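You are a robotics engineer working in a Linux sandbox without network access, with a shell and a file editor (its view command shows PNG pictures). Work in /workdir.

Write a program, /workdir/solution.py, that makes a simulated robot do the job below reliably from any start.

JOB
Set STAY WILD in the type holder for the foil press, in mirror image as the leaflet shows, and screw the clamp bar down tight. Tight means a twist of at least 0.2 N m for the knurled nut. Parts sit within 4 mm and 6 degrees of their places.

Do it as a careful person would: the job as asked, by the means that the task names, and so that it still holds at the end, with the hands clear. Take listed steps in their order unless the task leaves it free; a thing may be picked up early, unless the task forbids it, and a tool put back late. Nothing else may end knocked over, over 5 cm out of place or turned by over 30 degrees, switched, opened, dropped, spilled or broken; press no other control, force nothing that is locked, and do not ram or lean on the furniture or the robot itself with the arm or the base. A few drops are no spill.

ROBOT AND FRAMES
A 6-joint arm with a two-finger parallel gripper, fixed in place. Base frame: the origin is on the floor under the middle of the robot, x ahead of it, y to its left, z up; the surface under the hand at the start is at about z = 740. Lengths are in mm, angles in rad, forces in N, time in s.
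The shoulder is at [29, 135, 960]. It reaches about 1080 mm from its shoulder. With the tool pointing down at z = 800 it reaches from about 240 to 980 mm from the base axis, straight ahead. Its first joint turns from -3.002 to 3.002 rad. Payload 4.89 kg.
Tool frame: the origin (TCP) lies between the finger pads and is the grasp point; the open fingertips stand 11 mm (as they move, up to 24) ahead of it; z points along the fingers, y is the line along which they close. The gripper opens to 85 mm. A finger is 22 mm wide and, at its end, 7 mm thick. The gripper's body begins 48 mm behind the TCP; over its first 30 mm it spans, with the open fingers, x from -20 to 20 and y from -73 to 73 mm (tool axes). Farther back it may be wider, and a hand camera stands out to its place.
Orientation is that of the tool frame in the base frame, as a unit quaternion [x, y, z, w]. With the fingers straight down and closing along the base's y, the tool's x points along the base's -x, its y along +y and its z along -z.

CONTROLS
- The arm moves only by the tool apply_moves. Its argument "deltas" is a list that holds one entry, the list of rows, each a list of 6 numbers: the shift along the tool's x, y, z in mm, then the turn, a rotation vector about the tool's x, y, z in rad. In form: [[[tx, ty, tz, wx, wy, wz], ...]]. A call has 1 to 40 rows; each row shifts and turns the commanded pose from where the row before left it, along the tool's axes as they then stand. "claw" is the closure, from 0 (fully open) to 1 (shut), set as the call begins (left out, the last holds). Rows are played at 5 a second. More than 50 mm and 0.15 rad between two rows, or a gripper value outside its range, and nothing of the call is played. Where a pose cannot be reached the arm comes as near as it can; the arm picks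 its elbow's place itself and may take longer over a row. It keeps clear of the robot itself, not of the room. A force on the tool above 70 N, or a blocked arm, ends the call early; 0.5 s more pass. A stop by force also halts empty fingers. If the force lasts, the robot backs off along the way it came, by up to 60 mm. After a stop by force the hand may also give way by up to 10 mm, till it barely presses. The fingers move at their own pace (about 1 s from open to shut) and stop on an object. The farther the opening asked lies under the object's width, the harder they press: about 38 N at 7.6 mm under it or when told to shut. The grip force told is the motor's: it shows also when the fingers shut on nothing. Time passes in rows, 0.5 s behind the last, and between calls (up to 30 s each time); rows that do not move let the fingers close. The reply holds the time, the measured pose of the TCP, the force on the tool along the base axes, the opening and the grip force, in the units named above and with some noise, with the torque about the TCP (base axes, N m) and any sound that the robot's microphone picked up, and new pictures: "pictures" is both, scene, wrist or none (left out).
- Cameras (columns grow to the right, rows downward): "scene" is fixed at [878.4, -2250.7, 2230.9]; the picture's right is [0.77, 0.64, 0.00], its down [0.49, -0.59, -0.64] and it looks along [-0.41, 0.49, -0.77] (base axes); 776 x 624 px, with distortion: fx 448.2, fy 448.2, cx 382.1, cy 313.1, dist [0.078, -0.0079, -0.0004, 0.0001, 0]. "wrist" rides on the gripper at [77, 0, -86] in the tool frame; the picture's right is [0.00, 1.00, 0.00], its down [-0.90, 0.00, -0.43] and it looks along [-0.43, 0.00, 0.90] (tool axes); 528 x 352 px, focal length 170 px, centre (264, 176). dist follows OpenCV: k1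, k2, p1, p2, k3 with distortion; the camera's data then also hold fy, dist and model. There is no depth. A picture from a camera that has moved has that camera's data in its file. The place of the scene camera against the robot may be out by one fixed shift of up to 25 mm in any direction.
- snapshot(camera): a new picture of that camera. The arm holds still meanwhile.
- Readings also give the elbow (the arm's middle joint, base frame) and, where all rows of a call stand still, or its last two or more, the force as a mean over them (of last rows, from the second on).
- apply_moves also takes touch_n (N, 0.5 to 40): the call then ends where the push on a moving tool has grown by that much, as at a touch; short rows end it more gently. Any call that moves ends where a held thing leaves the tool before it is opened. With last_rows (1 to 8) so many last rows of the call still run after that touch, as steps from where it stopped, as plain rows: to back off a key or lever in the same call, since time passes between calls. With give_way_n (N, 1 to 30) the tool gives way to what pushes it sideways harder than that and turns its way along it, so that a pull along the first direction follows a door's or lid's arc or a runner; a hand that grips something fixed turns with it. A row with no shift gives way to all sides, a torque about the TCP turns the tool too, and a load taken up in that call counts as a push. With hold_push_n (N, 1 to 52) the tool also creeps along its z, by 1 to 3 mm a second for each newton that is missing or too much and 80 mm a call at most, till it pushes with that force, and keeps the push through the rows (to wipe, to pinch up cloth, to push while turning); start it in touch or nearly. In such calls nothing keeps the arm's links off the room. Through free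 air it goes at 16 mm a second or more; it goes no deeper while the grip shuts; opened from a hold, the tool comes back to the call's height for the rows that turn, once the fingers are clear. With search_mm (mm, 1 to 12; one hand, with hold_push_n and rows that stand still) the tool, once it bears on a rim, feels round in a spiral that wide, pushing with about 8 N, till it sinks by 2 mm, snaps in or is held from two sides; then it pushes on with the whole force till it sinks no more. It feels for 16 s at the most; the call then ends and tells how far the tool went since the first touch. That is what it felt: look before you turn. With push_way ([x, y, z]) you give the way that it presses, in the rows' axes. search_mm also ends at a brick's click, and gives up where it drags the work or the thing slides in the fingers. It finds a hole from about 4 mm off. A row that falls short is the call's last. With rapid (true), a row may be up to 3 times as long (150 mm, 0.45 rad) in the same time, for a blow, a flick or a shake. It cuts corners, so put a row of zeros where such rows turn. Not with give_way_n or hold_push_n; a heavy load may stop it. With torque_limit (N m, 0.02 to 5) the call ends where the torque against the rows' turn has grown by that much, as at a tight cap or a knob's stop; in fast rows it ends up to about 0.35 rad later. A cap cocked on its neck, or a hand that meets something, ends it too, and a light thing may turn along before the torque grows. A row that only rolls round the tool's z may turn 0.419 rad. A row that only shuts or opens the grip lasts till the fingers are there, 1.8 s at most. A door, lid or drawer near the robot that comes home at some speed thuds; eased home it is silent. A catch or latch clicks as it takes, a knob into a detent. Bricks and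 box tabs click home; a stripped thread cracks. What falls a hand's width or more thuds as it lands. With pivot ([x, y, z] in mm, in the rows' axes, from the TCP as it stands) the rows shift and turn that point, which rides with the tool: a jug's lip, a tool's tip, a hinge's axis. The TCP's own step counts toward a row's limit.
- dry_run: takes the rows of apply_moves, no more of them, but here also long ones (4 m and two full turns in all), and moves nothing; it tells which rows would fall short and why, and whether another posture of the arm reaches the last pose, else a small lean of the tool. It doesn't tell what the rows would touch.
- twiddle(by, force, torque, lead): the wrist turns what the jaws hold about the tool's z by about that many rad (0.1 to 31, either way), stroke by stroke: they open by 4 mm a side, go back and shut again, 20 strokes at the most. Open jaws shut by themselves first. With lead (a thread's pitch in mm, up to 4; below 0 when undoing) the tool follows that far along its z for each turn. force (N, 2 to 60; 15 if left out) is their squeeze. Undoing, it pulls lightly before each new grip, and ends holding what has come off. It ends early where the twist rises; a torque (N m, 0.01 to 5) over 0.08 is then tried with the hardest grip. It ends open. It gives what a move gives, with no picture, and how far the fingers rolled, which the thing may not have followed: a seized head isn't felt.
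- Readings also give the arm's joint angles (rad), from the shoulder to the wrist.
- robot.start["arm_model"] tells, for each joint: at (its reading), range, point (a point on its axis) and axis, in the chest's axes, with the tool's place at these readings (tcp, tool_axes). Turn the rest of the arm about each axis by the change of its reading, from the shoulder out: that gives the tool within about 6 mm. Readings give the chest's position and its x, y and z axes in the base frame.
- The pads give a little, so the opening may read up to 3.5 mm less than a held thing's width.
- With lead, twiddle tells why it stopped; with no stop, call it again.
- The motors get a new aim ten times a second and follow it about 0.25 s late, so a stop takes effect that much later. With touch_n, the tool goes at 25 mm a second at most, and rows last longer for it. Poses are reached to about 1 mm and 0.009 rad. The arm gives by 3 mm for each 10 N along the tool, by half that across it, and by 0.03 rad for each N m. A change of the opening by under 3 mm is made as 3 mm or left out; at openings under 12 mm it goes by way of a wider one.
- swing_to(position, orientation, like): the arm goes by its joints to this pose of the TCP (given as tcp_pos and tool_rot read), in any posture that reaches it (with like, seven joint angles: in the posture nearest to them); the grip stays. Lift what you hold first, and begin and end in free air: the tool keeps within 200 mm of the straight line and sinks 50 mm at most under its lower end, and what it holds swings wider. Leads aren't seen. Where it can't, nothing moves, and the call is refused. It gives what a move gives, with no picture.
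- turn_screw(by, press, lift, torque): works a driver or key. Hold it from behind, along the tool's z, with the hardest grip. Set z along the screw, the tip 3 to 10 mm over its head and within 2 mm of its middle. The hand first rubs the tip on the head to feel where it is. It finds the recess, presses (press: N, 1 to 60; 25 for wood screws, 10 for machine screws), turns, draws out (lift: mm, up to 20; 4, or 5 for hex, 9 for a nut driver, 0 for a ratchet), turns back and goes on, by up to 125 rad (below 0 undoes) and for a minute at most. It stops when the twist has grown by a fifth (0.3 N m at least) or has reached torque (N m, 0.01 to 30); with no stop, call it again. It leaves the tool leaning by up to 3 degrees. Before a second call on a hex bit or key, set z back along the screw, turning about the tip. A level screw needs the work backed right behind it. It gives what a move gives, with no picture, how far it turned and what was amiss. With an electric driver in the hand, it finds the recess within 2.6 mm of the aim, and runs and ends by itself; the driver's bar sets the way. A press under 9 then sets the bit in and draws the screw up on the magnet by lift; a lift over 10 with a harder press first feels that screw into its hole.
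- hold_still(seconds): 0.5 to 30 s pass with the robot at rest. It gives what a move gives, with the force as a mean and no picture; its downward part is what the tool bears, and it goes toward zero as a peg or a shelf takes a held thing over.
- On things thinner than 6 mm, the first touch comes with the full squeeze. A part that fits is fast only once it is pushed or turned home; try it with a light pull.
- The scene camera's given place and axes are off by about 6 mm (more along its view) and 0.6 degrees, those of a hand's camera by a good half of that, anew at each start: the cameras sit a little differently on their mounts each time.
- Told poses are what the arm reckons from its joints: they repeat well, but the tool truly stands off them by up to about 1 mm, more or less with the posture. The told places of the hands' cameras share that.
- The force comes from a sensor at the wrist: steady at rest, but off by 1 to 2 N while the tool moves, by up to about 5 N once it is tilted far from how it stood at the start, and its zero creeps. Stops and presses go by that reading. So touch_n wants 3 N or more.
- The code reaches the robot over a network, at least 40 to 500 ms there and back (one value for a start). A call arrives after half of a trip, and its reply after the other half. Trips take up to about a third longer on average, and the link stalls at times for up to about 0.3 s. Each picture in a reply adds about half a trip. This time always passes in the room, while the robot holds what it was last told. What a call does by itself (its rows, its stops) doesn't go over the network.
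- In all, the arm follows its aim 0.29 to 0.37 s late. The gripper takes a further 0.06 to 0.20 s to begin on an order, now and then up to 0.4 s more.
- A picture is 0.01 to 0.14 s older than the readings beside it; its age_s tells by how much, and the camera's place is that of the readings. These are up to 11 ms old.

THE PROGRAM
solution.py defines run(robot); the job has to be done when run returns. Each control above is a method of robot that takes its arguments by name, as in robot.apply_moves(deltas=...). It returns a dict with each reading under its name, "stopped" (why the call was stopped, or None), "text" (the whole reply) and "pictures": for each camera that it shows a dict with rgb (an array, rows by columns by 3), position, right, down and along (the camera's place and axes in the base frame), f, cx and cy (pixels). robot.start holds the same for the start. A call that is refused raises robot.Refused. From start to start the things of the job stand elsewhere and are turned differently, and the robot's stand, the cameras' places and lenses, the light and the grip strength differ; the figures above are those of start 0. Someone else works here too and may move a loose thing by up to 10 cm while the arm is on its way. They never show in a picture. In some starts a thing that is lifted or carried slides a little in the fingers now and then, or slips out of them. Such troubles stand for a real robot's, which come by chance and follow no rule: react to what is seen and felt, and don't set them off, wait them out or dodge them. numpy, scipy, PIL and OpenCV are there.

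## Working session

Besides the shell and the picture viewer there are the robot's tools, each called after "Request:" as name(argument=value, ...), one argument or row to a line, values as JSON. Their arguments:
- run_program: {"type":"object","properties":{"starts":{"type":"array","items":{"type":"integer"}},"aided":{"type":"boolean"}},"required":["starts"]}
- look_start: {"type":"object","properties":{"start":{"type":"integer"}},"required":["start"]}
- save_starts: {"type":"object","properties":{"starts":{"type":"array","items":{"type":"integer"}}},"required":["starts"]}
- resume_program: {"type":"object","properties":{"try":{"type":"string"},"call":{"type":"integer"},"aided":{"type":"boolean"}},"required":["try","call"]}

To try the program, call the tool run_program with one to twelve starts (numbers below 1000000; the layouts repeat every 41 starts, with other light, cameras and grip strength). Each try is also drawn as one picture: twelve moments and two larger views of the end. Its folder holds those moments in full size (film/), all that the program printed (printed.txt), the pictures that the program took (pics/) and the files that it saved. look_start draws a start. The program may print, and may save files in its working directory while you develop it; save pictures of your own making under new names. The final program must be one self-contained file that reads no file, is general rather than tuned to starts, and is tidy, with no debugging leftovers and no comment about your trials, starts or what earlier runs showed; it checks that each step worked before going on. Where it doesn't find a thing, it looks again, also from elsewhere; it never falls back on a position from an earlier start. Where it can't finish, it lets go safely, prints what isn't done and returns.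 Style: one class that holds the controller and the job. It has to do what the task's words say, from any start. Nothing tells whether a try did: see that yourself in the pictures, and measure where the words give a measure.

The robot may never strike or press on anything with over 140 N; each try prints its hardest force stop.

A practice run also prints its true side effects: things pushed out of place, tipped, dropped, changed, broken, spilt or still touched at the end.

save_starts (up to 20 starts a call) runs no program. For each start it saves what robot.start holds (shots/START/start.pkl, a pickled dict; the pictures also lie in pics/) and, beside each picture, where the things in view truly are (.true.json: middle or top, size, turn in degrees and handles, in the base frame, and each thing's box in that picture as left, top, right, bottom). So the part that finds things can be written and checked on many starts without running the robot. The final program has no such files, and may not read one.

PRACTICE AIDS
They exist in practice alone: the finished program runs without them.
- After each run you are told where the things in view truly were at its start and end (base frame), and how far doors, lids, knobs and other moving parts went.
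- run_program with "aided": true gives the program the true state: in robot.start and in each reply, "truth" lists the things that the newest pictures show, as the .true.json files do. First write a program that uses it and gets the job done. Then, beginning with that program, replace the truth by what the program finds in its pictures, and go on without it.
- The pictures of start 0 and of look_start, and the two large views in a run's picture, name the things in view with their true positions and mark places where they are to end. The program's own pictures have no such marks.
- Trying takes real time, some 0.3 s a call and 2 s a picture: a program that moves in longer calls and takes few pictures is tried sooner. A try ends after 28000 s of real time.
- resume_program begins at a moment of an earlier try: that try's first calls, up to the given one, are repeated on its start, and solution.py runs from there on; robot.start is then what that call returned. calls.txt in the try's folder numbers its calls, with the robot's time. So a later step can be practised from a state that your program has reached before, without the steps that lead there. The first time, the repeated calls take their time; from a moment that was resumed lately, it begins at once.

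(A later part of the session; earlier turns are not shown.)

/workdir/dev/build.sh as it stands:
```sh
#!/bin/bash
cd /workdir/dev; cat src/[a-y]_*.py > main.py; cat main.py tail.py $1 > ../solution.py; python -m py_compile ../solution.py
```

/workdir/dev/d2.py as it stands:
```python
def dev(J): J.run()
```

```bash
cd /workdir/dev/src; cat g_plan.py h_job.py
```

```text
    # ------------------------------------------------------------ planning grasps

    def places_for(self, name):
        """The poses, all as good as each other, in which a part is to end."""
        if name in NUTS:
            seat = shift((STUD_X, -STUD_X)[NUTS.index(name)], STUD_Y, LEDGE_TOP + BAR_HEIGHT)
            return [self.holder.pose @ seat @ turn(z=yaw) for yaw in np.arange(12) * np.pi / 6]
        if name == 'bar':
            return [self.holder.pose @ shift(0, STUD_Y, LEDGE_TOP) @ turn(z=yaw) for yaw in (0, np.pi)]
        x = POCKET_END - sum(WIDTH[letter] for letter in LINE[:LINE.index(name)]) - WIDTH[name] / 2
        return [self.holder.pose @ shift(x, (POCKET_FRONT + POCKET_BACK) / 2, FLOOR)]

    def best_place(self, name, grasp):
        """That place for a part where the hand has room and its last joint is least turned, if there is one."""
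        tall = [part for part in self.furniture if part.name in ('tote', 'leaflet')]
        options = []
        for place in self.places_for(name):
            tool = self.leaned(place @ grasp.tool, place[:3, 3], 0.1)
            gap = self.clearance(self.swept([tool, shift(z=HOVER) @ tool], grasp.width + 14), tall, 30)
            if gap > 0 and self.reachable(tool):
                options.append((abs(self.posture(tool)[2] + 0.3) - gap / 20, place))
        return min(options, key=lambda option: option[0])[1] if options else None

    def approach(self, part, grasp):
        """The tool's pose for a grasp and an opening with which the hand can come and go, or None."""
        tool = self.leaned(part.pose @ grasp.tool, middle_of(part), part.shape.play)
        tools = np.array([tool @ shift(z=-back) for back in (0, 12, 25, HOVER)] + [shift(z=HOVER * k) @ tool for k in (0.5, 1)])
        others = self.obstacles(part)
        if (-tool[2, 2] < np.cos(MOST_TILT) or not self.reachable(tool) or not self.reachable(tools, -8).all()
                or self.clearance(self.swept([tool], grasp.width), others, 1) < 0):
            return None
        for opening in grasp.width + np.array([20, 14, 9]):
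            gap = self.clearance(self.swept(tools, opening), others, 4)
            if gap >= 0:
                merit = grasp.merit + gap / 4 + (opening - grasp.width) / 10 - abs(self.posture(tool)[2]) / 10
                return SimpleNamespace(grasp=grasp, tool=tool, opening=opening, merit=merit)
        return None

    def direct_approach(self, part):
        """The best approach with which a part can go straight to its place, or None."""
        options = [self.approach(part, grasp) for grasp in part.shape.fitting]
        options = [option for option in options if option and self.best_place(part.name, option.grasp) is not None]
        return max(options, default=None, key=lambda option: option.merit - length(option.grasp.tool[:2, 3]) / 15)

    def all_grasps(self, part):
        """The grasps that come from above and leave enough of the part's faces between the pads, firmest first."""
        grasps = list(part.shape.fitting)
        for (frame, width, face), angle in itertools.product(part.shape.grips, np.radians(np.arange(0, 360, 7.5))):
            axes = frame @ turn(y=angle)
            tilt = np.arccos(np.clip(-(part.pose @ axes)[2, 2], -1, 1))
            if tilt > MOST_TILT:
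                continue
            points = carry(inverse(axes) @ frame, np.insert(face, 1, 0, axis=1))
            middle = carry(inverse(axes), part.shape.middle[None])[0]
            for side, depth in itertools.product(np.arange(-14, 14.1, 1.75), np.arange(-10, 12.1, 1.5)):
                pressed = points[(np.abs(points[:, 0] - side) < 11) & (points[:, 2] < depth)]
                if len(pressed) > 20:
                    merit = (2 * np.log(min(len(pressed), 250) / 250) - length((pressed.mean(0) - middle)[::2]) / 10
                             - abs(side - pressed[:, 0].mean()) / 10 - tilt)
                    grasps.append(make_grasp(axes @ shift(side, 0, depth - tip_ahead(width)), width, merit))
        return sorted(grasps, key=lambda grasp: -grasp.merit)

    def clears(self, part, grasp, poses):
        """Whether a grasp keeps the fingers off the rest of the part, and off the ground in each of its poses."""
        balls = hand_balls(round(grasp.width))
        for pose in poses:
            tool = pose @ grasp.tool
            floor = lowest_of(make_part(part.shape, pose))
            if -tool[2, 2] < np.cos(MOST_TILT) or (carry(tool, balls[:, :3])[:, 2] - balls[:, 3]).min() < floor + 1.7:
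                return False
        balls = hand_balls(round(grasp.width + 6))
        return self.clearance(np.c_[carry(grasp.tool, balls[:, :3]), balls[:, 3]], [make_part(part.shape, shift())]) >= 0

    def free_spots(self, part):
        """A few level spots with room all round, on the boards or else beside the holder."""
        spots = [carry(board.pose, np.c_[patch(-105, 105, -75, 75, 15), np.full(140, BOARD_HEIGHT)])
                 for board in self.furniture if board.shape is BOARD]
        spots = np.vstack(spots or [carry(self.holder.pose, np.array([(x, y, 0) for x in (-60, 0, 60) for y in (-85, 85)]))])
        others = [other for other in self.obstacles(part) if other.name not in ('board', 'table')]
        room = np.array([self.clearance(np.array([[*spot + 10 * UP, 0]]), others, 70) for spot in spots])
        merits = (room - np.maximum(length((spots - self.shoulder)[:, :2]) - 700, 0) / 5
                  - length(spots - middle_of(part)) / 30)
        chosen = []
        for spot in spots[np.argsort(-merits)]:
            if len(chosen) < 3 and all(length(spot - other) > 50 for other in chosen):
                chosen.append(spot)
        return chosen

    def stand_for(self, part, grasp, rest, spots):
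        """An approach that puts a part down on a free spot from where it can go on, or None."""
        start = part.pose @ grasp.tool
        for spot in spots:
            poses = [shift(*spot) @ turn(z=yaw) @ rest for yaw in np.arange(18) * np.pi / 9]
            for pose in sorted(poses, key=lambda pose: apart(start, pose @ grasp.tool)[1]):
                with self.supposing(part, pose) as moved:
                    option = self.approach(moved, grasp)
                    if (option and self.reachable(option.tool, 20) and option.opening > grasp.width + 10
                            and (self.direct_approach(moved) if pose[2, 2] > 0.9 else self.detour(moved, moved.shape.rests[:1]))):
                        option.pose = pose
                        return option
        return None

    @contextmanager
    def supposing(self, part, pose):
        """Lets the planning go on as if a part lay at another pose."""
        parts, moved = self.parts, make_part(part.shape, pose, part.name)
        self.parts = [other for other in parts if other is not part] + [moved]
        try:
            yield moved
        finally:
            self.parts = parts

    def detour(self, part, rests):
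        """An approach to a part with which it can be put down in a better way, and that way; or None."""
        grasps, spots = self.all_grasps(part), self.free_spots(part)
        for rest in rests:
            options = []
            usable = (grasp for grasp in grasps if self.clears(part, grasp, [rest, part.pose]))
            for grasp in itertools.islice(usable, 400):
                if len(options) > 11:
                    break
                flipped = make_grasp(grasp.tool @ turn(z=np.pi), grasp.width, grasp.merit)
                options += [option for option in (self.approach(part, grasp), self.approach(part, flipped)) if option]
            for option in sorted(options, key=lambda option: -option.merit)[:4]:
                if self.stand_for(part, option.grasp, rest, spots):
                    return option, rest
        return None

    # ------------------------------------------------------------ handling parts

    def confirm(self, part, picture):
        """Refines the pose of a part that should not have moved, and fails if the picture does not show it there."""
        seen = self.fit(part, [picture], sliding_give(part.pose[2, :3]), (5, 3, 2, 1.5), covers=self.obstacles(part))
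        distance, angle = apart(part.pose, seen.pose)
        self.note('confirm', part.name, seen.support, seen.mark_support, seen.count, twist(inverse(part.pose) @ seen.pose))
        if seen.support < 0.33 or distance > 5 or (angle > 0.15 and part.shape is not NUT):
            raise Mishap('the part is not where it was')
        part.pose = placed(part.pose, seen.pose[:3, 3]) if part.shape is NUT else seen.pose

    def check_hold(self, picture):
        """Measures how the held part sits between the fingers."""
        held = self.held
        expected = make_part(held.shape, self.tool @ held.pose, held.name)
        give = sliding_give(held.pose[1, :3], 0.1)
        if held.shape is NUT:
            give[3:] = 1e-4
        slides = [(0, 0, 0), (0, 4, 0), (4, 0, 0), (-4, 0, 0), (0, 0, 0.25), (0, 0, -0.25), (0, 8, 0)]
        fits = []
        for x, z, angle in slides:
            guess = self.tool @ shift(x, 0, z) @ swung(held.pose, tip_ahead(held.width) * UP - 5 * UP, (0, angle, 0))
            fits.append(self.fit(make_part(held.shape, guess), [picture], give, (5, 3, 2, 1.5)))
            if fits[-1].support > 0.55:
                break
        seen = max(fits, key=lambda fit: fit.support)
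        self.note('hold', held.name, seen.support, seen.count, len(fits), 'moved', twist(inverse(self.tool) @ seen.pose @ inverse(expected.pose) @ self.tool @ shift(z=18)) - [0, 0, 18, 0, 0, 0])
        if seen.support < 0.3:
            raise Mishap('the part does not sit in the fingers as it should')
        held.pose = inverse(self.tool) @ seen.pose

    def pick(self, part, approach):
        """Takes a part and lifts it."""
        offset = inverse(part.pose) @ approach.tool
        self.in_doubt = part
        self.confirm(part, self.travel(approach.tool @ shift(z=-HOVER), approach.opening, look=True))
        for _ in range(3):
            if self.feel(part.pose @ offset, force=5.0, look=True):
                raise Mishap('the fingers met something on their way to the part')
            self.confirm(part, self.picture())
            if apart(self.tool, part.pose @ offset)[0] < 1.2:
                break
        self.move(opening=0)
        width = approach.grasp.width
        self.note('closed', self.opening, self.reply['finger_force'], twist(inverse(part.pose @ offset) @ self.tool))
        if not width - 3.5 < self.opening < width + 2:
            raise Mishap('the fingers did not close on the part')
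        pose = inverse(self.tool) @ part.pose
        closing = pose @ approach.grasp.tool
        pads = carry(closing, tip_ahead(width) * UP[None] - 5 * UP)[0]
        pose = shift(y=-pads[1]) @ swung(pose, pads, turn_onto(closing[:3, 1], np.array([0, 1, 0])))
        self.forget(part)
        self.held = make_part(part.shape, pose, part.name)
        self.held.width = width
        self.check_hold(self.move(shift(z=HOVER) @ self.tool, step=12, look=True))

    def held_grasp(self):
        return make_grasp(inverse(self.held.pose), self.held.width)

    def tool_for(self, pose):
        """The tool's pose that brings the held part to a pose."""
        return self.leaned(pose @ inverse(self.held.pose), pose[:3, 3], 0.1)

    def held_in(self, frame):
        """Where the held part is, in some frame."""
        return (inverse(frame) @ self.tool @ self.held.pose)[:3, 3]

    def let_go(self, opening):
        """Opens the fingers, and returns the part that they held."""
        part = make_part(self.held.shape, self.tool @ self.held.pose, self.held.name)
        self.held = None
        self.move(opening=opening)
        return part

    def back_off(self, distance=HOVER):
        """Draws the fingers straight back, and takes a picture."""
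        return self.move(self.tool @ shift(z=-distance), step=10, look=True)

    def put_down(self, rests):
        """Puts the held part on a free spot, and looks how it stands."""
        part, grasp = make_part(self.held.shape, self.tool @ self.held.pose, self.held.name), self.held_grasp()
        spots = self.free_spots(part)
        stand = next(filter(None, (self.stand_for(part, grasp, rest, spots) for rest in rests)), None)
        pose = stand.pose if stand else shift(*spots[0] - middle_of(part) + (middle_of(part)[2] - lowest_of(part)) * UP) @ part.pose
        self.note('put down', bool(stand), pose[:3, 3], np.degrees(np.arccos(-self.tool_for(pose)[2, 2])))
        self.check_hold(self.travel(self.tool_for(shift(z=HOVER) @ pose), look=True))
        self.feel(self.tool_for(shift(z=6) @ pose))
        self.feel(self.tool_for(shift(z=-5) @ pose), step=1.5)
        self.note('touched down', self.held_in(pose))
        part = self.let_go(grasp.width + 12)
        self.parts.append(part)
        self.in_doubt = part
        self.back_off()
        pictures = self.look_closely(middle_of(part), [])
        self.forget(part)
        if part.shape is NUT:
            self.parts += [make_part(NUT, nut.pose, part.name) for nut in [self.read_nut(middle_of(part), pictures)] if nut]
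        elif part.shape is not BAR:
            self.add_block(self.read_block(middle_of(part), pictures, [letter for letter in LINE if letter not in self.done]))

    def rearrange(self, part):
        """Puts a part that cannot go straight to its place down in a better way, or else a neighbour that hinders."""
        loose = [other for other in self.parts if other.name and other.name not in self.done and other.shape is not BAR]
        loose.sort(key=lambda other: length(middle_of(other) - middle_of(part)))
        for other in loose[:4]:
            plan = self.detour(other, other.shape.rests)
            if plan:
                approach, rest = plan
                self.note('detour', other.name, approach.merit, approach.opening, approach.grasp.width, np.degrees(np.arccos(-approach.tool[2, 2])), rest[2, 2])
                self.pick(other, approach)
                self.put_down([rest, *other.shape.rests])
                return
        self.in_doubt = part
        raise Mishap('there is no room to take the part')

    # ------------------------------------------------------------ the steps of the job

    def hover_over(self, name, height):
        """Brings the held part over its place, checks the hold and the holder, and returns the place."""
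        place = self.best_place(name, self.held_grasp())
        if place is None:
            raise Mishap('the part cannot be brought to its place as it is held')
        picture = self.travel(self.tool_for(place @ shift(z=height)), look=True)
        self.check_hold(picture)
        load = make_part(self.held.shape, self.tool @ self.held.pose)
        seen = self.fit(self.holder, [picture], sliding_give(UP), (5, 3, 2, 1.5), covers=[load, *self.parts])
        self.note('holder', seen.support, seen.count, twist(inverse(self.holder.pose) @ seen.pose))
        return place

    def set_block(self, letter):
        """Lowers the held block into the holder by touch, and slides it up to the line."""
        place = self.hover_over(letter, 42)
        tips = carry(inverse(self.held.pose), np.array([(x, 0, tip_ahead(28)) for x in (-11, 11)]))
        self.note('tips', tips.ravel())
        if tips[:, 2].min() < 9 or tips[:, 2].max() > 17 or tips[:, 0].max() > WIDTH[letter] / 2 - 0.2:
            raise Mishap('the block has slid in the fingers')
        last = letter == LINE[-1]
        aim = np.array([-1.6 if last else -3.0, -0.3])
        self.move(self.tool_for(place @ shift(*aim, 28)), step=6)
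        for _ in range(7):
            self.feel(self.tool_for(place @ shift(*aim, -3)), step=2.0)
            height = self.held_in(place)[2]
            self.note('down', self.held_in(place), self.reply['wrist_force'])
            if height < 2.5:
                break
            self.move(shift(z=3) @ self.tool, step=3)
            if height > 12:
                aim += (-1.0, 0)
            elif height > 7.7:
                aim += (0.5 if last else -0.4, -0.8)
            else:
                aim += (0, 0.9)
            self.move(self.tool_for(place @ shift(*aim, height + 3)), step=1.5)
        else:
            raise Mishap('the block does not go into the holder')
        if not last:
            self.feel(shift(*place[:3, 0] * (1.5 - self.held_in(place)[0]) + 0.3 * UP) @ self.tool, step=1.0)
            self.note('packed', self.held_in(place), self.reply['stopped'] is not None)
        block = self.let_go(34)
        self.check_place(block, self.back_off())

    def check_place(self, part, picture):
        """Notes a part as set if the picture shows it in its place."""
        seen = self.fit(part, [picture], sliding_give(UP, 0.5), (5, 3, 2, 1.5), covers=self.obstacles())
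        place = min(self.places_for(part.name), key=lambda place: apart(place, seen.pose)[1])
        distance, angle = apart(place, seen.pose)
        self.note('placed', part.name, seen.support, seen.mark_support, seen.count, twist(inverse(place) @ seen.pose))
        if max(seen.support, seen.mark_support) < 0.35 or distance > 4 or angle > 0.1:
            raise Mishap('the part does not sit in its place')
        self.parts.append(make_part(part.shape, seen.pose, part.name))
        self.done.append(part.name)

    def lower_onto_studs(self, place, depth):
        """Lowers the held part until the studs are some way into its holes, feeling for them if need be."""
        top = STUD_TOP + TABLE - place[2, 3]
        for offset in ((0, 0), (0, 1.5), (0, -1.5), (1.5, 0), (-1.5, 0)):
            self.move(self.tool_for(place @ shift(*offset, top + 4)), step=6)
            self.feel(self.tool_for(place @ shift(*offset, top - depth - 3)), step=1.0, force=5.0)
            self.note('stud', self.held_in(place) - top * UP, self.reply['stopped'] is not None)
            if self.held_in(place)[2] > top - depth:
                self.read(self.robot.apply_moves(deltas=[[[0.0] * 6] * 5], hold_push_n=8, search_mm=3))
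                self.note('search', self.held_in(place) - top * UP, self.reply['stopped'])
            if self.held_in(place)[2] <= top - depth:
                return
            self.check_hold(self.move(shift(z=15) @ self.tool, step=4, look=True))
        raise Mishap('the part does not go onto the studs')

    def set_bar(self):
        place = self.hover_over('bar', 45)
        self.lower_onto_studs(place, 4.5)
        self.let_go(34)
        self.check_place(make_part(BAR, place, 'bar'), self.back_off(60))

    def set_nut(self, name):
        """Sets the held nut on its stud, runs it down and tightens it."""
        place = self.hover_over(name, 35)
        self.lower_onto_studs(place, 4.0)
        grasp = self.held_grasp()
        self.held = None
        for _ in range(6):
            left = (inverse(place) @ self.tool @ inverse(grasp.tool))[2, 3]
            self.read(self.robot.twiddle(by=float(np.clip(2 * np.pi * (left + 1), 6, 31)), force=15, torque=0.08, lead=1.0))
            self.note('twiddle', left, self.opening, self.reply['stopped'], self.reply['text'].split('\n')[-3:])
            if 'twist' in self.reply['text'] or left < 0.5:
                break
        torque = self.tighten(place)
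        self.back_off(50)
        if torque < TIGHT:
            raise Mishap('the nut is not tight')
        self.parts.append(make_part(NUT, place, name))
        self.done.append(name)

    def tighten(self, place):
        """Turns a nut on with the hardest grip, and returns the greatest twist that it bore."""
        most = 0.0
        for _ in range(4):
            tool = self.leaned(place @ NUT.fitting[0].tool @ turn(z=0), place[:3, 3], 0.1)
            tool = tool @ turn(z=-0.6 - self.posture(tool)[2])
            self.move(placed(tool, np.r_[self.tool[:2, 3], tool[2, 3]]), step=4, opening=36)
            self.move(opening=0)
            self.read(self.robot.hold_still(seconds=0.5))
            zero = self.reply['wrist_torque'][2]
            trace = []
            for _ in range(30):
                self.read(self.robot.apply_moves(deltas=[[[0, 0, 0, 0, 0, 0.03]]]))
                trace.append(round(self.reply['wrist_torque'][2] - zero, 2))
                most = max(most, self.reply['wrist_torque'][2] - zero)
                if most > 1.6 * TIGHT:
                    break
            self.note('tighten', self.opening, zero, trace)
            self.move(opening=36)
            if most > 1.25 * TIGHT:
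                break
        return most

    # ------------------------------------------------------------ the job

    def recover(self):
        """After a mishap: puts down what the hand still holds, frees the hand, and forgets what may have moved."""
        self.read(self.robot.apply_moves(deltas=[[[0.0] * 6]]))
        if self.held and self.opening > self.held.width - 4:
            self.move(shift(z=HOVER) @ self.tool, step=10)
            self.put_down(self.held.shape.rests)
            return
        self.held = None
        if self.reply['finger_force'] > 5:
            self.move(opening=self.opening + 8)
        self.back_off()
        self.forget(self.in_doubt)

    def install(self, name):
        """Finds a part and brings it to its place, trying again where something goes wrong."""
        upset = False
        for _ in range(12):
            try:
                if upset:
                    self.recover()
                    upset = False
                part = self.known(name)
                approach = part and self.direct_approach(part)
                if part is None:
                    self.take_stock()
                elif approach is None:
                    self.rearrange(part)
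                else:
                    self.pick(part, approach)
                    if name in NUTS:
                        self.set_nut(name)
                    elif name == 'bar':
                        self.set_bar()
                    else:
                        self.set_block(name)
                    return
            except Mishap as mishap:
                print(f'{name}: {mishap}')
                self.note('MISHAP', name, mishap)
                upset = True
        raise RuntimeError(f'{name} could not be put in its place')

    def run(self):
        try:
            self.find_holder()
            for name in STEPS:
                self.install(name)
            self.move(shift(z=80) @ self.tool)
            print('The line is set and the clamp bar is screwed down.')
        except (RuntimeError, Mishap, self.robot.Refused) as trouble:
            print(f'Stopped: {trouble}. Not done: {", ".join(name for name in STEPS if name not in self.done)}.')
            raise
```

```bash
cd /workdir/dev; cat off.py t13.py t14.py
```

```text
import sys,glob,pickle,time,numpy as np,cv2
from types import SimpleNamespace
src=''.join(open(f).read() for f in sorted(glob.glob('/workdir/dev/src/[a-y]_*.py')))
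import os
_f=f'/tmp/main_{os.getpid()}.py'; open(_f,'w').write(src); exec(compile(src,_f,'exec'))
np.set_printoptions(precision=2,suppress=True,linewidth=200)
def logs(run): return pickle.load(open(glob.glob(f'/workdir/runs/{run}/log.pkl')[0],'rb'))
def make(L):
    J=TypeSetter(SimpleNamespace(start=L[0])); J.note=lambda *a:print('  ',*a); return J
def pic(J,l): J.read(l); return J.picture_of(l)
def truth(L):
    T={}
    for l in L:
        for t in l.get('truth') or []: T.setdefault(t['name']+(str(t['centre'][:2]) if 'nut' in t['name'] else ''),t)
    return T
def yaw(T): return np.degrees(np.arctan2(T[1,0],T[0,0]))
def setup(s,run='012'):
    """J with holder, furniture; survey results; close pictures with their log entries"""
    import os
    L=logs(f'{run}_start{s}'); J=make(L); f=f'/workdir/dev/cache_{run}_{s}.pkl'
    k=int(open(glob.glob(f'/workdir/runs/{run}_start{s}/out.txt')[0]).read().split()[0])
    PL=[(i,l) for i,l in enumerate(L) if l.get('pictures') and i>0]
    cal=[l for i,l in PL if i<=k][-7:]; rest=[l for i,l in PL if i>k]
    if os.path.exists(f):
        d=pickle.load(open(f,'rb')); J.mount_error,J.white=d['m'],d['w']; J.holder=make_part(HOLDER,d['h'],'holder')
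        J.furniture=[make_part({'table':TABLE_TOP,'board':BOARD,'tote':TOTE,'leaflet':LEAFLET}[n],p,n) for n,p in d['f']]
    else:
        note=J.note; J.note=lambda *a:None
        P=[pic(J,l) for l in cal]; rail,_=J.match_rail([P[0]],J.bearing(np.array(truth(L)['type holder']['centre'])))
        J.holder=J.fit_holder(rail,P,True)
        b,bar,n,_=J.digest([pic(J,l) for l in rest[:13]]); J.note=note
        d=dict(m=J.mount_error,w=J.white,h=J.holder.pose,f=[(p.name,p.pose) for p in J.furniture],b=b,bar=bar,n=n); pickle.dump(d,open(f,'wb'))
    close=[]
    for l in rest[13:]:
        p=pic(J,l); p.log=l; close.append(p)
    return J,L,d,close,rest[:13]
def good_views(J,point,pictures,count=3):
    good=[]
    for p in reversed(pictures):
        if J.shows(p,point) and all(length(unit(p.camera[:3,3]-point)-unit(o.camera[:3,3]-point))>0.3 for o in good): good.append(p)
    return good[:count+1]
def crop(J,p,point,im=None,R=36,Z=3):
    im=p.rgb if im is None else im
    c=project(p.lens,carry(inverse(J.camera(p)),point[None]))[0]
    M=np.array([[Z,0,Z*(R-c[0])],[0,Z,Z*(R-c[1])]],float)
    return cv2.warpAffine(im,M,(2*R*Z,2*R*Z),flags=cv2.INTER_CUBIC),M
def sheet(ims,n,name='m.png'):
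    ims=[np.clip(i if i.ndim==3 else np.dstack([i]*3),0,255).astype(np.uint8) for i in ims]
    ims+= [np.zeros_like(ims[0])]*(-len(ims)%n)
    cv2.imwrite('/workdir/dev/'+name,np.vstack([np.hstack(ims[i:i+n]) for i in range(0,len(ims),n)])[...,::-1])
STARTS=(1,2,3,4,5,6,9,10,11,15,18,23)
from off import *
from t8 import NAME,recal
for s in [int(a) for a in sys.argv[1:]] or STARTS:
    J,L,d,close,_=setup(s); T=truth(L); J.note=lambda *a:None
    f=f'cache_parts_{s}.pkl'
    if not os.path.exists(f):
        recal(J,d,close)
        for b in d['b']: J.add_block(J.read_block(b+12*UP,good_views(J,b+12*UP,close),LINE))
        pickle.dump([(p.name,p.pose) for p in J.parts],open(f,'wb'))
    J.parts=[make_part(block_shape(n),p,n) for n,p in pickle.load(open(f,'rb'))]
    J.parts+=[make_part(NUT,shift(*p),n) for (p,v),n in zip(d['n'],NUTS)]+[make_part(BAR,shift(z=16)@d['bar'],'bar')]
    out=[]
    for n in STEPS:
        p=J.known(n); t0=time.time()
        if n in LINE and length(np.array(T[NAME[n]]['centre'][:2])-p.pose[:2,3])>13: out.append('WRONG '+n)
        a=J.direct_approach(p)
        if a: out.append(f'{n}{a.opening-a.grasp.width:.0f}')
        else:
            r=J.detour(p,p.shape.rests)
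            out.append(f'[{n} tilt {np.degrees(np.arccos(p.pose[2,2])):.0f} r {length(p.pose[:2,3]-J.shoulder[:2]):.0f} '+('NONE' if not r else f'merit {r[0].grasp.merit:.1f} w{r[0].grasp.width:.0f}+{r[0].opening-r[0].grasp.width:.0f} tool {np.degrees(np.arccos(-r[0].tool[2,2])):.0f} rest {r[1][2,2]:.0f}')+f' {time.time()-t0:.1f}s]')
        J.forget(p)
    print(s,' '.join(out))
from off import *
def load(s,upto):
    J,L,d,close,_=setup(s); J.note=lambda *a:None
    J.parts=[make_part(block_shape(n),p,n) for n,p in pickle.load(open(f'cache_parts_{s}.pkl','rb'))]
    J.parts+=[make_part(NUT,shift(*p),n) for (p,v),n in zip(d['n'],NUTS)]+[make_part(BAR,shift(z=16)@d['bar'],'bar')]
    for n in STEPS[:STEPS.index(upto)]: J.forget(J.known(n))
    return J,J.known(upto)
def why(J,tools,opening,but=None): return [(o.name,round(float(g),1)) for o in J.obstacles(but) for g in [J.clearance(J.swept(tools,opening),[o])] if g<5]
if __name__=='__main__':
  for s,n in ((15,'I'),(2,'T'),(4,'A'),(11,'*'),(6,'D'),(23,'S'),(6,'L')):
    J,p=load(s,n); print(s,n,middle_of(p),yaw(p.pose))
    for g in p.shape.fitting:
        t=p.pose@g.tool; u=J.places_for(n)[0]@g.tool
        print('  pick',np.round(J.posture(t),2),why(J,[t],37,p),'goal',np.round(J.posture(u),2),why(J,[u,shift(z=40)@u],42))
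```

View /workdir/start0/pics/000_scene.png

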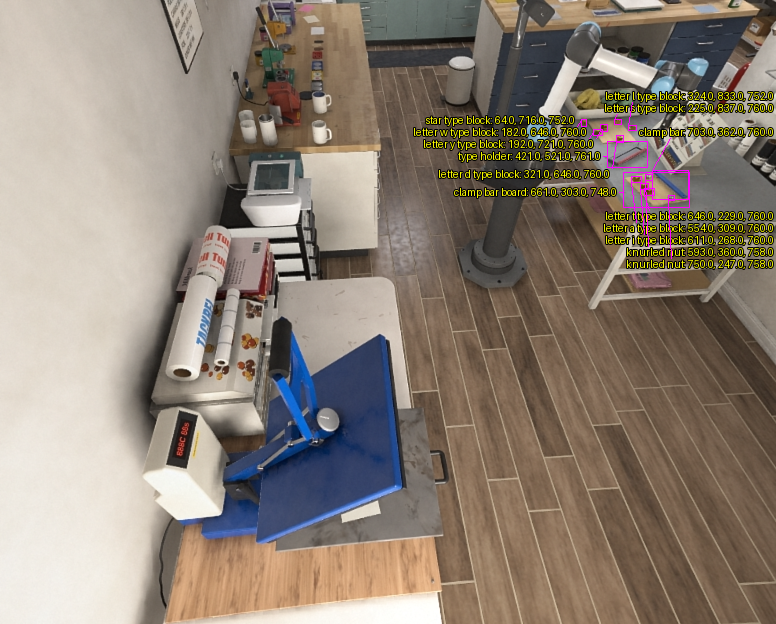

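```bash
cd /workdir/dev; ./build.sh d2.py
```

```text
(no output)
```

Request:
run_program(
  starts=[19,8,13],
  aided=true,
)

```text
start 19: the program ran to its end; ended at 1404 s after 360 calls; force stops 0; side effects: none; picture: runs/013_start19/film.png
truly, at the start (base frame, mm): type holder middle [547.0, 487.0, 761.0], turned -34.0 degrees; letter s type block middle [430.0, 817.0, 752.0], turned -83.0 degrees; letter t type block middle [814.0, 194.0, 760.0], turned -113.0 degrees; letter a type block middle [679.0, 279.0, 760.0], turned -5.0 degrees; letter y type block middle [209.0, 750.0, 760.0], turned -106.0 degrees; star type block middle [305.0, 707.0, 760.0], turned -41.0 degrees; letter w type block middle [411.0, 657.0, 760.0], turned -137.0 degrees; letter i type block middle [739.0, 237.0, 760.0], turned 3.0 degrees; letter l type block middle [519.0, 700.0, 752.0], turned 145.0 degrees; letter d type block middle [365.0, 577.0, 760.0], turned -68.0 degrees; clamp bar middle [806.0, 330.0, 760.0], turned -36.0 degrees; knurled nut middle [723.0, 308.0, 758.0], turned -36.0 degrees; knurled nut middle [854.0, 215.0, 758.0], turned -36.0 degrees; clamp bar board middle [765.0, 271.0, 748.0], turned -36.0 degrees
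truly, at the end (base frame, mm): type holder middle [547.0, 487.0, 761.0], turned -34.0 degrees; letter s type block middle [616.0, 435.0, 765.0], turned -34.0 degrees; letter t type block middle [600.0, 446.0, 765.0], turned -34.0 degrees; letter a type block middle [583.0, 458.0, 765.0], turned -34.0 degrees; letter y type block middle [564.0, 471.0, 765.0], turned -34.0 degrees; star type block middle [545.0, 484.0, 765.0], turned -34.0 degrees; letter w type block middle [522.0, 500.0, 765.0], turned -34.0 degrees; letter i type block middle [504.0, 512.0, 765.0], turned -34.0 degrees; letter l type block middle [492.0, 520.0, 765.0], turned -34.0 degrees; letter d type block middle [475.0, 531.0, 765.0], turned -34.0 degrees; clamp bar middle [559.0, 504.0, 766.0], turned -34.0 degrees; knurled nut middle [652.0, 441.0, 780.0], turned -52.0 degrees; knurled nut middle [464.0, 567.0, 780.0], turned -159.0 degrees; type board middle [332.0, 701.0, 744.0], turned -46.0 degrees; foil type leaflet middle [736.0, 666.0, 873.0], turned -45.0 degrees
*: the part slipped out of the fingers
W: the block has slid in the fingers
D: the block has slid in the fingers
D: the block has slid in the fingers
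D: the block has slid in the fingers
D: the block has slid in the fingers
D: the block has slid in the fingers
D: the block has slid in the fingers
The line is set and the clamp bar is screwed down.

start 8: the program ran to its end; ended at 1358 s after 406 calls; force stops 0; side effects: none; picture: runs/013_start8/film.png
truly, at the start (base frame, mm): type holder middle [580.0, 447.0, 761.0], turned 24.0 degrees; letter s type block middle [522.0, 707.0, 752.0], turned 160.0 degrees; letter t type block middle [724.0, 247.0, 760.0], turned -142.0 degrees; letter a type block middle [672.0, 318.0, 760.0], turned -56.0 degrees; letter y type block middle [261.0, 613.0, 760.0], turned 114.0 degrees; star type block middle [393.0, 658.0, 760.0], turned 16.0 degrees; letter w type block middle [392.0, 571.0, 760.0], turned -49.0 degrees; letter i type block middle [715.0, 354.0, 760.0], turned 128.0 degrees; letter l type block middle [477.0, 659.0, 760.0], turned 68.0 degrees; letter d type block middle [240.0, 757.0, 760.0], turned 125.0 degrees; clamp bar middle [830.0, 328.0, 760.0], turned -52.0 degrees; knurled nut middle [761.0, 178.0, 758.0], turned 158.0 degrees; knurled nut middle [843.0, 204.0, 758.0], turned -52.0 degrees; clamp bar board middle [774.0, 283.0, 748.0], turned -52.0 degrees
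truly, at the end (base frame, mm): type holder middle [580.0, 448.0, 761.0], turned 24.0 degrees; letter s type block middle [661.0, 480.0, 765.0], turned 24.0 degrees; letter t type block middle [643.0, 471.0, 765.0], turned 24.0 degrees; letter a type block middle [623.0, 462.0, 765.0], turned 24.0 degrees; letter y type block middle [603.0, 453.0, 765.0], turned 24.0 degrees; star type block middle [581.0, 444.0, 765.0], turned 24.0 degrees; letter w type block middle [556.0, 433.0, 765.0], turned 24.0 degrees; letter i type block middle [536.0, 424.0, 765.0], turned 24.0 degrees; letter l type block middle [522.0, 417.0, 765.0], turned 24.0 degrees; letter d type block middle [504.0, 409.0, 765.0], turned 24.0 degrees; clamp bar middle [572.0, 467.0, 766.0], turned 24.0 degrees; knurled nut middle [675.0, 512.0, 780.0], turned -151.0 degrees; knurled nut middle [468.0, 420.0, 780.0], turned -2.0 degrees; type board middle [334.0, 683.0, 744.0], turned -44.0 degrees; foil type leaflet middle [801.0, 593.0, 873.0], turned -44.0 degrees; clamp bar board middle [774.0, 283.0, 748.0], turned -52.0 degrees
T: the block has slid in the fingers
T: the block has slid in the fingers
I: the block has slid in the fingers
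L: the block has slid in the fingers
L: the block has slid in the fingers
L: the block has slid in the fingers
L: the block has slid in the fingers
L: the block has slid in the fingers
L: the block has slid in the fingers
L: the block has slid in the fingers
L: the block has slid in the fingers
L: the block has slid in the fingers
D: the block has slid in the fingers
The line is set and the clamp bar is screwed down.

start 13: the program ran to its end; ended at 1786 s after 579 calls; force stops 0; side effects: ft nut1 on the floor; picture: runs/013_start13/film.png
truly, at the start (base frame, mm): type holder middle [480.0, 543.0, 761.0], turned 44.0 degrees; letter s type block middle [412.0, 747.0, 760.0], turned -35.0 degrees; letter t type block middle [729.0, 230.0, 760.0], turned -132.0 degrees; letter a type block middle [617.0, 329.0, 760.0], turned -46.0 degrees; letter y type block middle [162.0, 720.0, 760.0], turned -153.0 degrees; star type block middle [359.0, 684.0, 760.0], turned 6.0 degrees; letter w type block middle [286.0, 726.0, 760.0], turned -177.0 degrees; letter i type block middle [641.0, 295.0, 760.0], turned -43.0 degrees; letter l type block middle [495.0, 717.0, 752.0], turned 162.0 degrees; letter d type block middle [281.0, 605.0, 760.0], turned -149.0 degrees; clamp bar middle [770.0, 366.0, 760.0], turned -42.0 degrees; knurled nut middle [699.0, 373.0, 758.0], turned 104.0 degrees; knurled nut middle [781.0, 211.0, 758.0], turned 123.0 degrees; foil type leaflet middle [701.0, 701.0, 873.0], turned -45.0 degrees; clamp bar board middle [722.0, 313.0, 748.0], turned -42.0 degrees; type board middle [288.0, 731.0, 744.0], turned -44.0 degrees
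truly, at the end (base frame, mm): type holder middle [481.0, 543.0, 761.0], turned 44.0 degrees; letter a type block middle [516.0, 572.0, 765.0], turned 44.0 degrees; letter y type block middle [500.0, 556.0, 765.0], turned 44.0 degrees; star type block middle [483.0, 539.0, 765.0], turned 44.0 degrees; letter w type block middle [462.0, 520.0, 765.0], turned 44.0 degrees; letter l type block middle [436.0, 495.0, 765.0], turned 44.0 degrees; letter d type block middle [423.0, 481.0, 765.0], turned 44.0 degrees; clamp bar middle [466.0, 557.0, 766.0], turned 44.0 degrees; knurled nut middle [294.0, 260.0, 13.0], turned 70.0 degrees; type board middle [288.0, 731.0, 744.0], turned -44.0 degrees; small yellow t-shirt middle [62.0, 922.0, 775.0], its own corners (two of the hem, then the upper outer ends) [[12.0, 862.0, 745.0], [57.0, 921.0, 745.0], [170.0, 887.0, 745.0], [-29.0, 938.0, 745.0]], the middle of its top edge [140.0, 965.0, 749.0], 21% lying open; shirt tote middle [146.0, 988.0, 770.0], turned -45.0 degrees; small green t-shirt middle [214.0, 1067.0, 776.0], its own corners (two of the hem, then the upper outer ends) [[208.0, 1048.0, 765.0], [226.0, 1059.0, 745.0], [185.0, 1123.0, 745.0], [305.0, 1010.0, 752.0]], the middle of its top edge [261.0, 1108.0, 745.0], 20% lying open
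S: the block has slid in the fingers
T: the block has slid in the fingers
L: the block has slid in the fingers
L: the block has slid in the fingers
L: the part slipped out of the fingers
L: the part slipped out of the fingers
D: the block has slid in the fingers
D: the part slipped out of the fingers
second nut: the nut is not tight
    return _nx.concatenate(arrs, 0, dtype=dtype, casting=casting)
           ~~~~~~~~~~~~~~~^^^^^^^^^^^^^^^^^^^^^^^^^^^^^^^^^^^^^^^
ValueError: need at least one array to concatenate
```

```bash
cd /workdir; cut -c1-230 runs/013_start19/out.txt | head -150
```

```text
  21   81.3 leaflet 0.66
  21   81.3 tote 0.86
  43  166.6 recal 9 [547.46 487.47 740.2 ] 0.86 [-1.66  3.75  1.2  -0.49  0.17 -0.36]
  43  166.6 nut [727.5  305.27 748.  ] [723.19 310.49 748.01] 0.66 0.14
  43  166.6 nut [859.  213.3 748. ] [853.21 214.67 748.55] 0.63 0.0
  47  196.1 bar [806.74 329.62 755.33] 0.88 0.02
  47  196.1 stock [('T', array([812.2, 194.2, 758.4]), 0), ('I', array([739.7, 235.4, 758.3]), 0), ('A', array([679.6, 277.1, 758.3]), 0), ('L', array([520.8, 702. , 750.4]), 0), ('W', array([410.1, 659. , 758.5]), 0), ('D', array
  48  200.7 confirm S 0.78 0.74 96 [ 0.26 -0.16 -0.03 -0.    0.    0.01]
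  49  204.4 confirm S 0.73 0.7 94 [-0.42  0.14 -0.04  0.    0.    0.  ]
  50  206.4 confirm S 0.77 0.7 95 [ 0.24 -0.04 -0.04  0.    0.   -0.  ]
  51  208.6 closed 28.1 24.3 [-0.29 -0.09 -0.75  0.    0.   -0.  ]
  52  211.4 hold S 0.82 60 1 moved [ 0.44 -0.02 -0.57 -0.   -0.08  0.  ]
  53  215.7 hold S 0.82 61 1 moved [ 0.4  -0.03  0.16 -0.    0.   -0.  ]
  53  215.7 holder 0.9 59 [-0.86 -0.14  0.   -0.    0.    0.  ]
  53  215.7 tips [-14.53  -4.05  10.41   7.4   -4.05  12.17]
  55  221.5 down [-2.37  0.04  8.34] [0.9, -0.3, -1.9]
  58  227.4 down [-3.98 -0.8   1.14] [0.7, -0.7, 0.1]
  59  229.8 packed [-0.97 -0.92  1.23] True
  61  235.1 placed S 0.8 0.81 78 [ 0.38 -0.5   1.24  0.    0.    0.01]
  62  239.6 confirm T 0.8 0.7 93 [-0.46 -0.09 -0.03 -0.    0.    0.01]
  63  243.6 confirm T 0.77 0.61 91 [-0.09 -0.24 -0.02 -0.    0.   -0.01]
  64  245.9 closed 28.1 23.8 [ 0.39 -0.42 -0.19 -0.   -0.01 -0.  ]
  65  248.7 hold T 0.68 51 1 moved [ 0.51  0.03  0.04  0.   -0.1  -0.  ]
  66  253.3 hold T 0.68 50 1 moved [ 0.65 -0.03 -0.61 -0.   -0.   -0.  ]
  66  253.3 holder 0.91 57 [ 0.34 -0.03 -0.    0.    0.    0.  ]
  66  253.3 tips [-13.72  -4.     9.45   8.18  -4.    11.62]
  68  259.8 down [-3.23 -1.13  1.  ] [1.4, -0.4, 0.5]
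  69  262.1 packed [-1.23 -1.05  1.09] True
  71  266.7 placed T 0.81 0.84 73 [ 0.06 -0.85  1.11 -0.    0.    0.01]
  72  273.1 confirm A 0.84 0.81 102 [-0.07 -0.07 -0.03 -0.   -0.   -0.01]
  73  277.0 confirm A 0.81 0.71 100 [ 0.17  0.07 -0.04 -0.   -0.    0.01]
  74  279.1 closed 28.1 23.9 [-0.59  0.34  0.17  0.    0.    0.01]
  75  281.9 hold A 0.7 55 1 moved [ 0.24  0.03 -0.08  0.   -0.05  0.  ]
  76  285.1 hold A 0.75 55 1 moved [ 0.27  0.02 -0.78  0.   -0.    0.  ]
  76  285.1 holder 0.88 76 [-0.39 -0.05 -0.02 -0.   -0.    0.  ]
  76  285.1 tips [ 10.66  -4.05   9.28 -11.3   -4.05  10.62]
  78  291.5 down [-3.01 -0.19  1.34] [0.5, -0.3, 0.3]
  79  293.9 packed [-0.88 -0.32  1.34] True
  81  298.7 placed A 0.71 0.83 102 [-1.86  0.    1.44  0.    0.01 -0.  ]
  81  298.7 detour Y 1.9 42.0 22.0 15.0 1.0
  82  303.9 confirm Y 0.8 0.86 94 [-0.    0.12 -0.02 -0.   -0.   -0.  ]
  83  307.7 confirm Y 0.88 0.88 92 [-0.2   0.01 -0.    0.    0.   -0.01]
  84  309.9 closed 21.9 23.1 [-0.46  0.2  -0.08  0.   -0.   -0.01]
  85  312.9 hold Y 0.64 58 1 moved [ 0.11  0.1  -0.53  0.   -0.01  0.  ]
  85  312.9 put down True [309.55 626.52 748.  ] 15.63
  86  316.1 hold Y 0.82 58 1 moved [-0.34  0.09  0.87  0.   -0.01  0.  ]
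  88  321.7 touched down [ 0.08 -0.75  0.15]
  94  340.9 confirm Y 0.83 0.77 92 [ 0.19  0.13 -0.03 -0.    0.    0.  ]
  95  344.7 confirm Y 0.76 0.67 87 [-0.12  0.07 -0.06 -0.    0.    0.01]
  96  347.5 closed 28.1 23.5 [ 0.   -0.42 -0.7   0.    0.    0.01]
  97  350.3 hold Y 0.75 51 1 moved [-0.06  0.03 -0.19  0.   -0.06 -0.  ]
  98  354.4 hold Y 0.74 51 1 moved [ 0.28  0.    0.19  0.   -0.03 -0.  ]
  98  354.4 holder 0.9 66 [-0.92  0.06 -0.    0.    0.    0.  ]
  98  354.4 tips [-12.09  -3.97  10.64   9.81  -3.97  12.77]
 100  360.8 down [-2.67 -0.03  1.15] [0.7, -1.0, 0.0]
 101  363.1 packed [-1.51 -0.07  1.04] True
 103  367.8 placed Y 0.85 0.83 72 [-0.14  0.13  1.05 -0.    0.    0.  ]
 104  371.7 confirm * 0.81 0.7 90 [ 0.05 -0.19 -0.03 -0.    0.    0.01]
 105  375.5 confirm * 0.83 0.77 88 [-0.23 -0.12 -0.05 -0.    0.   -0.  ]
 106  377.7 closed 28.1 24.1 [ 0.34  0.18  0.36 -0.   -0.01  0.  ]
 107  380.6 hold * 0.78 59 1 moved [-0.61 -0.02  0.64 -0.   -0.03  0.  ]
 108  383.1 MISHAP * the part slipped out of the fingers
 124  434.1 leaflet 0.66
 124  434.1 tote 0.9
 127  449.9 stock [('I', array([739.7, 235.4, 758.3]), 0), ('L', array([520.8, 702. , 750.4]), 0), ('W', array([410.1, 659. , 758.5]), 0), ('D', array([363.5, 576.9, 757.8]), 0), ('first nut', array([723.4, 308.8, 759.9]), 8), ('s
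 128  453.7 confirm * 0.82 0.71 90 [-0.36 -0.13 -0.03 -0.    0.    0.01]
 129  457.5 confirm * 0.8 0.73 81 [ 0.25 -0.11 -0.03 -0.    0.   -0.  ]
 130  459.8 closed 28.1 24.2 [ 0.15  0.44 -0.24  0.    0.    0.  ]
 131  462.5 hold * 0.79 59 1 moved [-0.16 -0.02 -0.14 -0.   -0.04  0.  ]
 132  466.6 hold * 0.75 59 1 moved [-0.66 -0.05  1.18 -0.    0.01  0.  ]
 132  466.6 holder 0.85 70 [-0.46  0.23 -0.    0.    0.    0.  ]
 132  466.6 tips [-9.85 -4.07 11.94 12.13 -4.07 12.68]
 134  473.3 down [-3.32 -0.59 -0.85] [0.4, -1.0, 0.3]
 135  475.3 packed [-1.87 -0.55 -0.85] True
 137  480.4 placed * 0.77 0.71 67 [-1.    0.13 -0.74  0.    0.    0.01]
 138  485.5 confirm W 0.84 0.8 134 [ 0.21  0.03 -0.02 -0.    0.    0.01]
 139  489.3 confirm W 0.83 0.8 129 [ 0.07 -0.14 -0.04 -0.    0.   -0.  ]
 140  491.4 closed 28.1 23.8 [ 0.68 -0.21  0.08 -0.    0.01  0.  ]
 141  494.1 hold W 0.81 79 1 moved [-0.65  0.02  0.34  0.   -0.04  0.  ]
 142  499.4 hold W 0.68 84 1 moved [ 1.51 -0.02 -2.22 -0.   -0.06  0.  ]
 142  499.4 holder 0.85 53 [ 0.09  0.56  0.   -0.    0.    0.  ]
 142  499.4 tips [-10.12  -4.     7.75  11.75  -4.    10.16]
 142  499.4 MISHAP W the block has slid in the fingers
 144  503.9 put down True [644.32 270.6  748.  ] 6.29
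 145  507.3 hold W 0.76 83 1 moved [-1.72  0.    4.13  0.    0.08 -0.  ]
 147  512.6 touched down [ 0.05 -0.07  0.85]
 153  532.7 confirm W 0.85 0.8 132 [ 0.03  0.17 -0.03 -0.   -0.   -0.01]
 154  536.4 confirm W 0.84 0.8 132 [ 0.17  0.1  -0.03 -0.   -0.   -0.  ]
 155  538.6 closed 28.1 23.8 [-0.17 -0.28  0.19  0.   -0.   -0.  ]
 156  541.5 hold W 0.78 83 1 moved [-0.21  0.02  0.17  0.   -0.04  0.  ]
 157  544.9 hold W 0.76 82 1 moved [ 0.27  0.03 -0.86  0.   -0.01  0.  ]
 157  544.9 holder 0.86 59 [ 0.24 -0.    0.   -0.    0.    0.  ]
 157  544.9 tips [ 11.04  -4.05   9.68 -10.94  -4.05  10.56]
 159  551.3 down [-2.86 -0.14  0.93] [-0.1, -0.5, 0.0]
 160  553.6 packed [-0.14 -0.04  0.83] True
 162  558.0 placed W 0.7 0.79 133 [-1.34  0.13  0.98  0.    0.    0.  ]
 163  561.9 confirm I 0.78 0.7 85 [-0.23  0.12 -0.02 -0.   -0.   -0.01]
 164  565.6 confirm I 0.72 0.62 84 [ 0.26  0.07 -0.03 -0.   -0.    0.  ]
 165  567.7 closed 28.1 24.0 [ 0.54 -0.43 -0.66  0.    0.    0.  ]
 166  570.5 hold I 0.67 41 1 moved [-0.01  0.01 -0.19  0.   -0.06 -0.  ]
 167  574.5 hold I 0.59 41 1 moved [-0.5   0.02  1.23  0.   -0.02  0.  ]
 167  574.5 holder 0.89 46 [ 0.13  0.17 -0.   -0.    0.    0.  ]
 167  574.5 tips [  3.53  -4.02  11.81 -18.39  -4.02  13.7 ]
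 169  581.2 down [-2.65 -0.24 -0.33] [0.2, -0.1, 0.4]
 170  583.4 packed [ 0.09 -0.32 -0.44] False
 172  587.8 placed I 0.69 0.83 74 [-1.61  0.19 -0.35 -0.   -0.    0.01]
 173  591.1 confirm L 0.83 0.8 88 [-0.12  0.4  -0.02 -0.    0.    0.01]
 174  595.0 confirm L 0.82 0.8 78 [-0.11 -0.1  -0.03  0.    0.    0.01]
 175  597.3 closed 28.1 23.9 [-0.53  0.55 -0.12 -0.   -0.01  0.02]
 176  600.1 hold L 0.79 49 1 moved [ 0.82  0.   -0.5   0.   -0.08 -0.  ]
 177  607.2 hold L 0.76 49 1 moved [-0.89 -0.   -0.24  0.   -0.   -0.  ]
 177  607.2 holder 0.84 45 [-0.39  0.09  0.   -0.    0.    0.  ]
 177  607.2 tips [-15.05  -4.     9.58   6.89  -4.    11.22]
 179  613.9 down [-3.8  -0.35  0.89] [0.4, -1.3, 0.3]
 180  616.1 packed [-1.12 -0.23  0.76] True
 182  621.2 placed L 0.87 0.82 67 [-0.38  0.17  0.8  -0.01  0.    0.01]
 183  624.6 confirm D 0.78 0.7 94 [-0.11 -0.47 -0.   -0.    0.    0.01]
 184  628.5 confirm D 0.76 0.69 86 [-0.48  0.16  0.   -0.    0.   -0.02]
 185  630.4 confirm D 0.76 0.67 92 [ 0.1   0.05 -0.01 -0.   -0.    0.01]
 186  632.7 closed 28.1 23.8 [-0.48 -0.21  0.01 -0.    0.01  0.01]
 187  635.5 hold D 0.69 63 1 moved [ 1.73  0.02 -2.11  0.   -0.08  0.  ]
 188  638.8 hold D 0.79 62 1 moved [ 0.52 -0.   -1.37 -0.   -0.01 -0.  ]
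 188  638.8 holder 0.87 38 [ 0.    0.17 -0.   -0.   -0.    0.01]
 188  638.8 tips [-14.72  -3.98   6.25   7.17  -3.98   8.46]
 188  638.8 MISHAP D the block has slid in the fingers
 190  643.0 put down True [384.18 615.2  748.  ] 5.77
 191  645.9 hold D 0.7 62 1 moved [ 0.48 -0.03  0.3  -0.    0.   -0.  ]
 193  651.2 touched down [ 0.38 -0.54  3.32]
 199  669.4 confirm D 0.82 0.74 106 [-0.57  0.02 -0.   -0.    0.    0.02]
 200  673.0 confirm D 0.79 0.68 106 [-0.22  0.21 -0.01 -0.    0.   -0.  ]
 201  675.3 closed 28.1 24.0 [-0.57 -0.06  0.24 -0.    0.   -0.  ]
 202  678.1 hold D 0.74 62 1 moved [ 1.58 -0.01 -1.65 -0.   -0.08 -0.  ]
 203  681.0 hold D 0.76 63 1 moved [ 0.35 -0.04 -0.55 -0.   -0.01 -0.  ]
 203  681.0 holder 0.88 39 [ 0.    0.46 -0.   -0.    0.    0.01]
 203  681.0 tips [-14.8   -4.05   7.52   7.12  -4.05   9.37]
 203  681.0 MISHAP D the block has slid in the fingers
 205  685.2 put down True [384.18 615.2  748.  ] 4.82
 206  688.3 hold D 0.69 64 1 moved [-0.18 -0.04 -0.07 -0.    0.01 -0.  ]
 208  693.9 touched down [-0.47  0.41  2.63]
 214  711.8 confirm D 0.83 0.79 106 [-0.27 -0.18 -0.01 -0.    0.    0.02]
 215  715.7 confirm D 0.77 0.67 104 [-0.3   0.12 -0.02 -0.    0.   -0.01]
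 216  717.9 closed 28.1 24.0 [-0.12 -0.31  0.62 -0.   -0.   -0.  ]
 217  720.7 hold D 0.71 63 1 moved [ 1.47 -0.04 -1.44 -0.   -0.08 -0.  ]
 218  723.6 hold D 0.72 63 1 moved [-0.25 -0.04 -0.14 -0.   -0.01 -0.  ]
 218  723.6 holder 0.88 39 [0.   0.41 0.   0.   0.   0.01]
 218  723.6 tips [-13.77  -4.08   7.84   8.16  -4.08   9.62]
 218  723.6 MISHAP D the block has slid in the fingers
 220  727.8 put down True [384.18 615.2  748.  ] 4.65
 221  730.5 hold D 0.73 62 1 moved [ 0.21 -0.02  0.08 -0.    0.01 -0.  ]
 223  736.0 touched down [-0.03  0.46  2.31]
```

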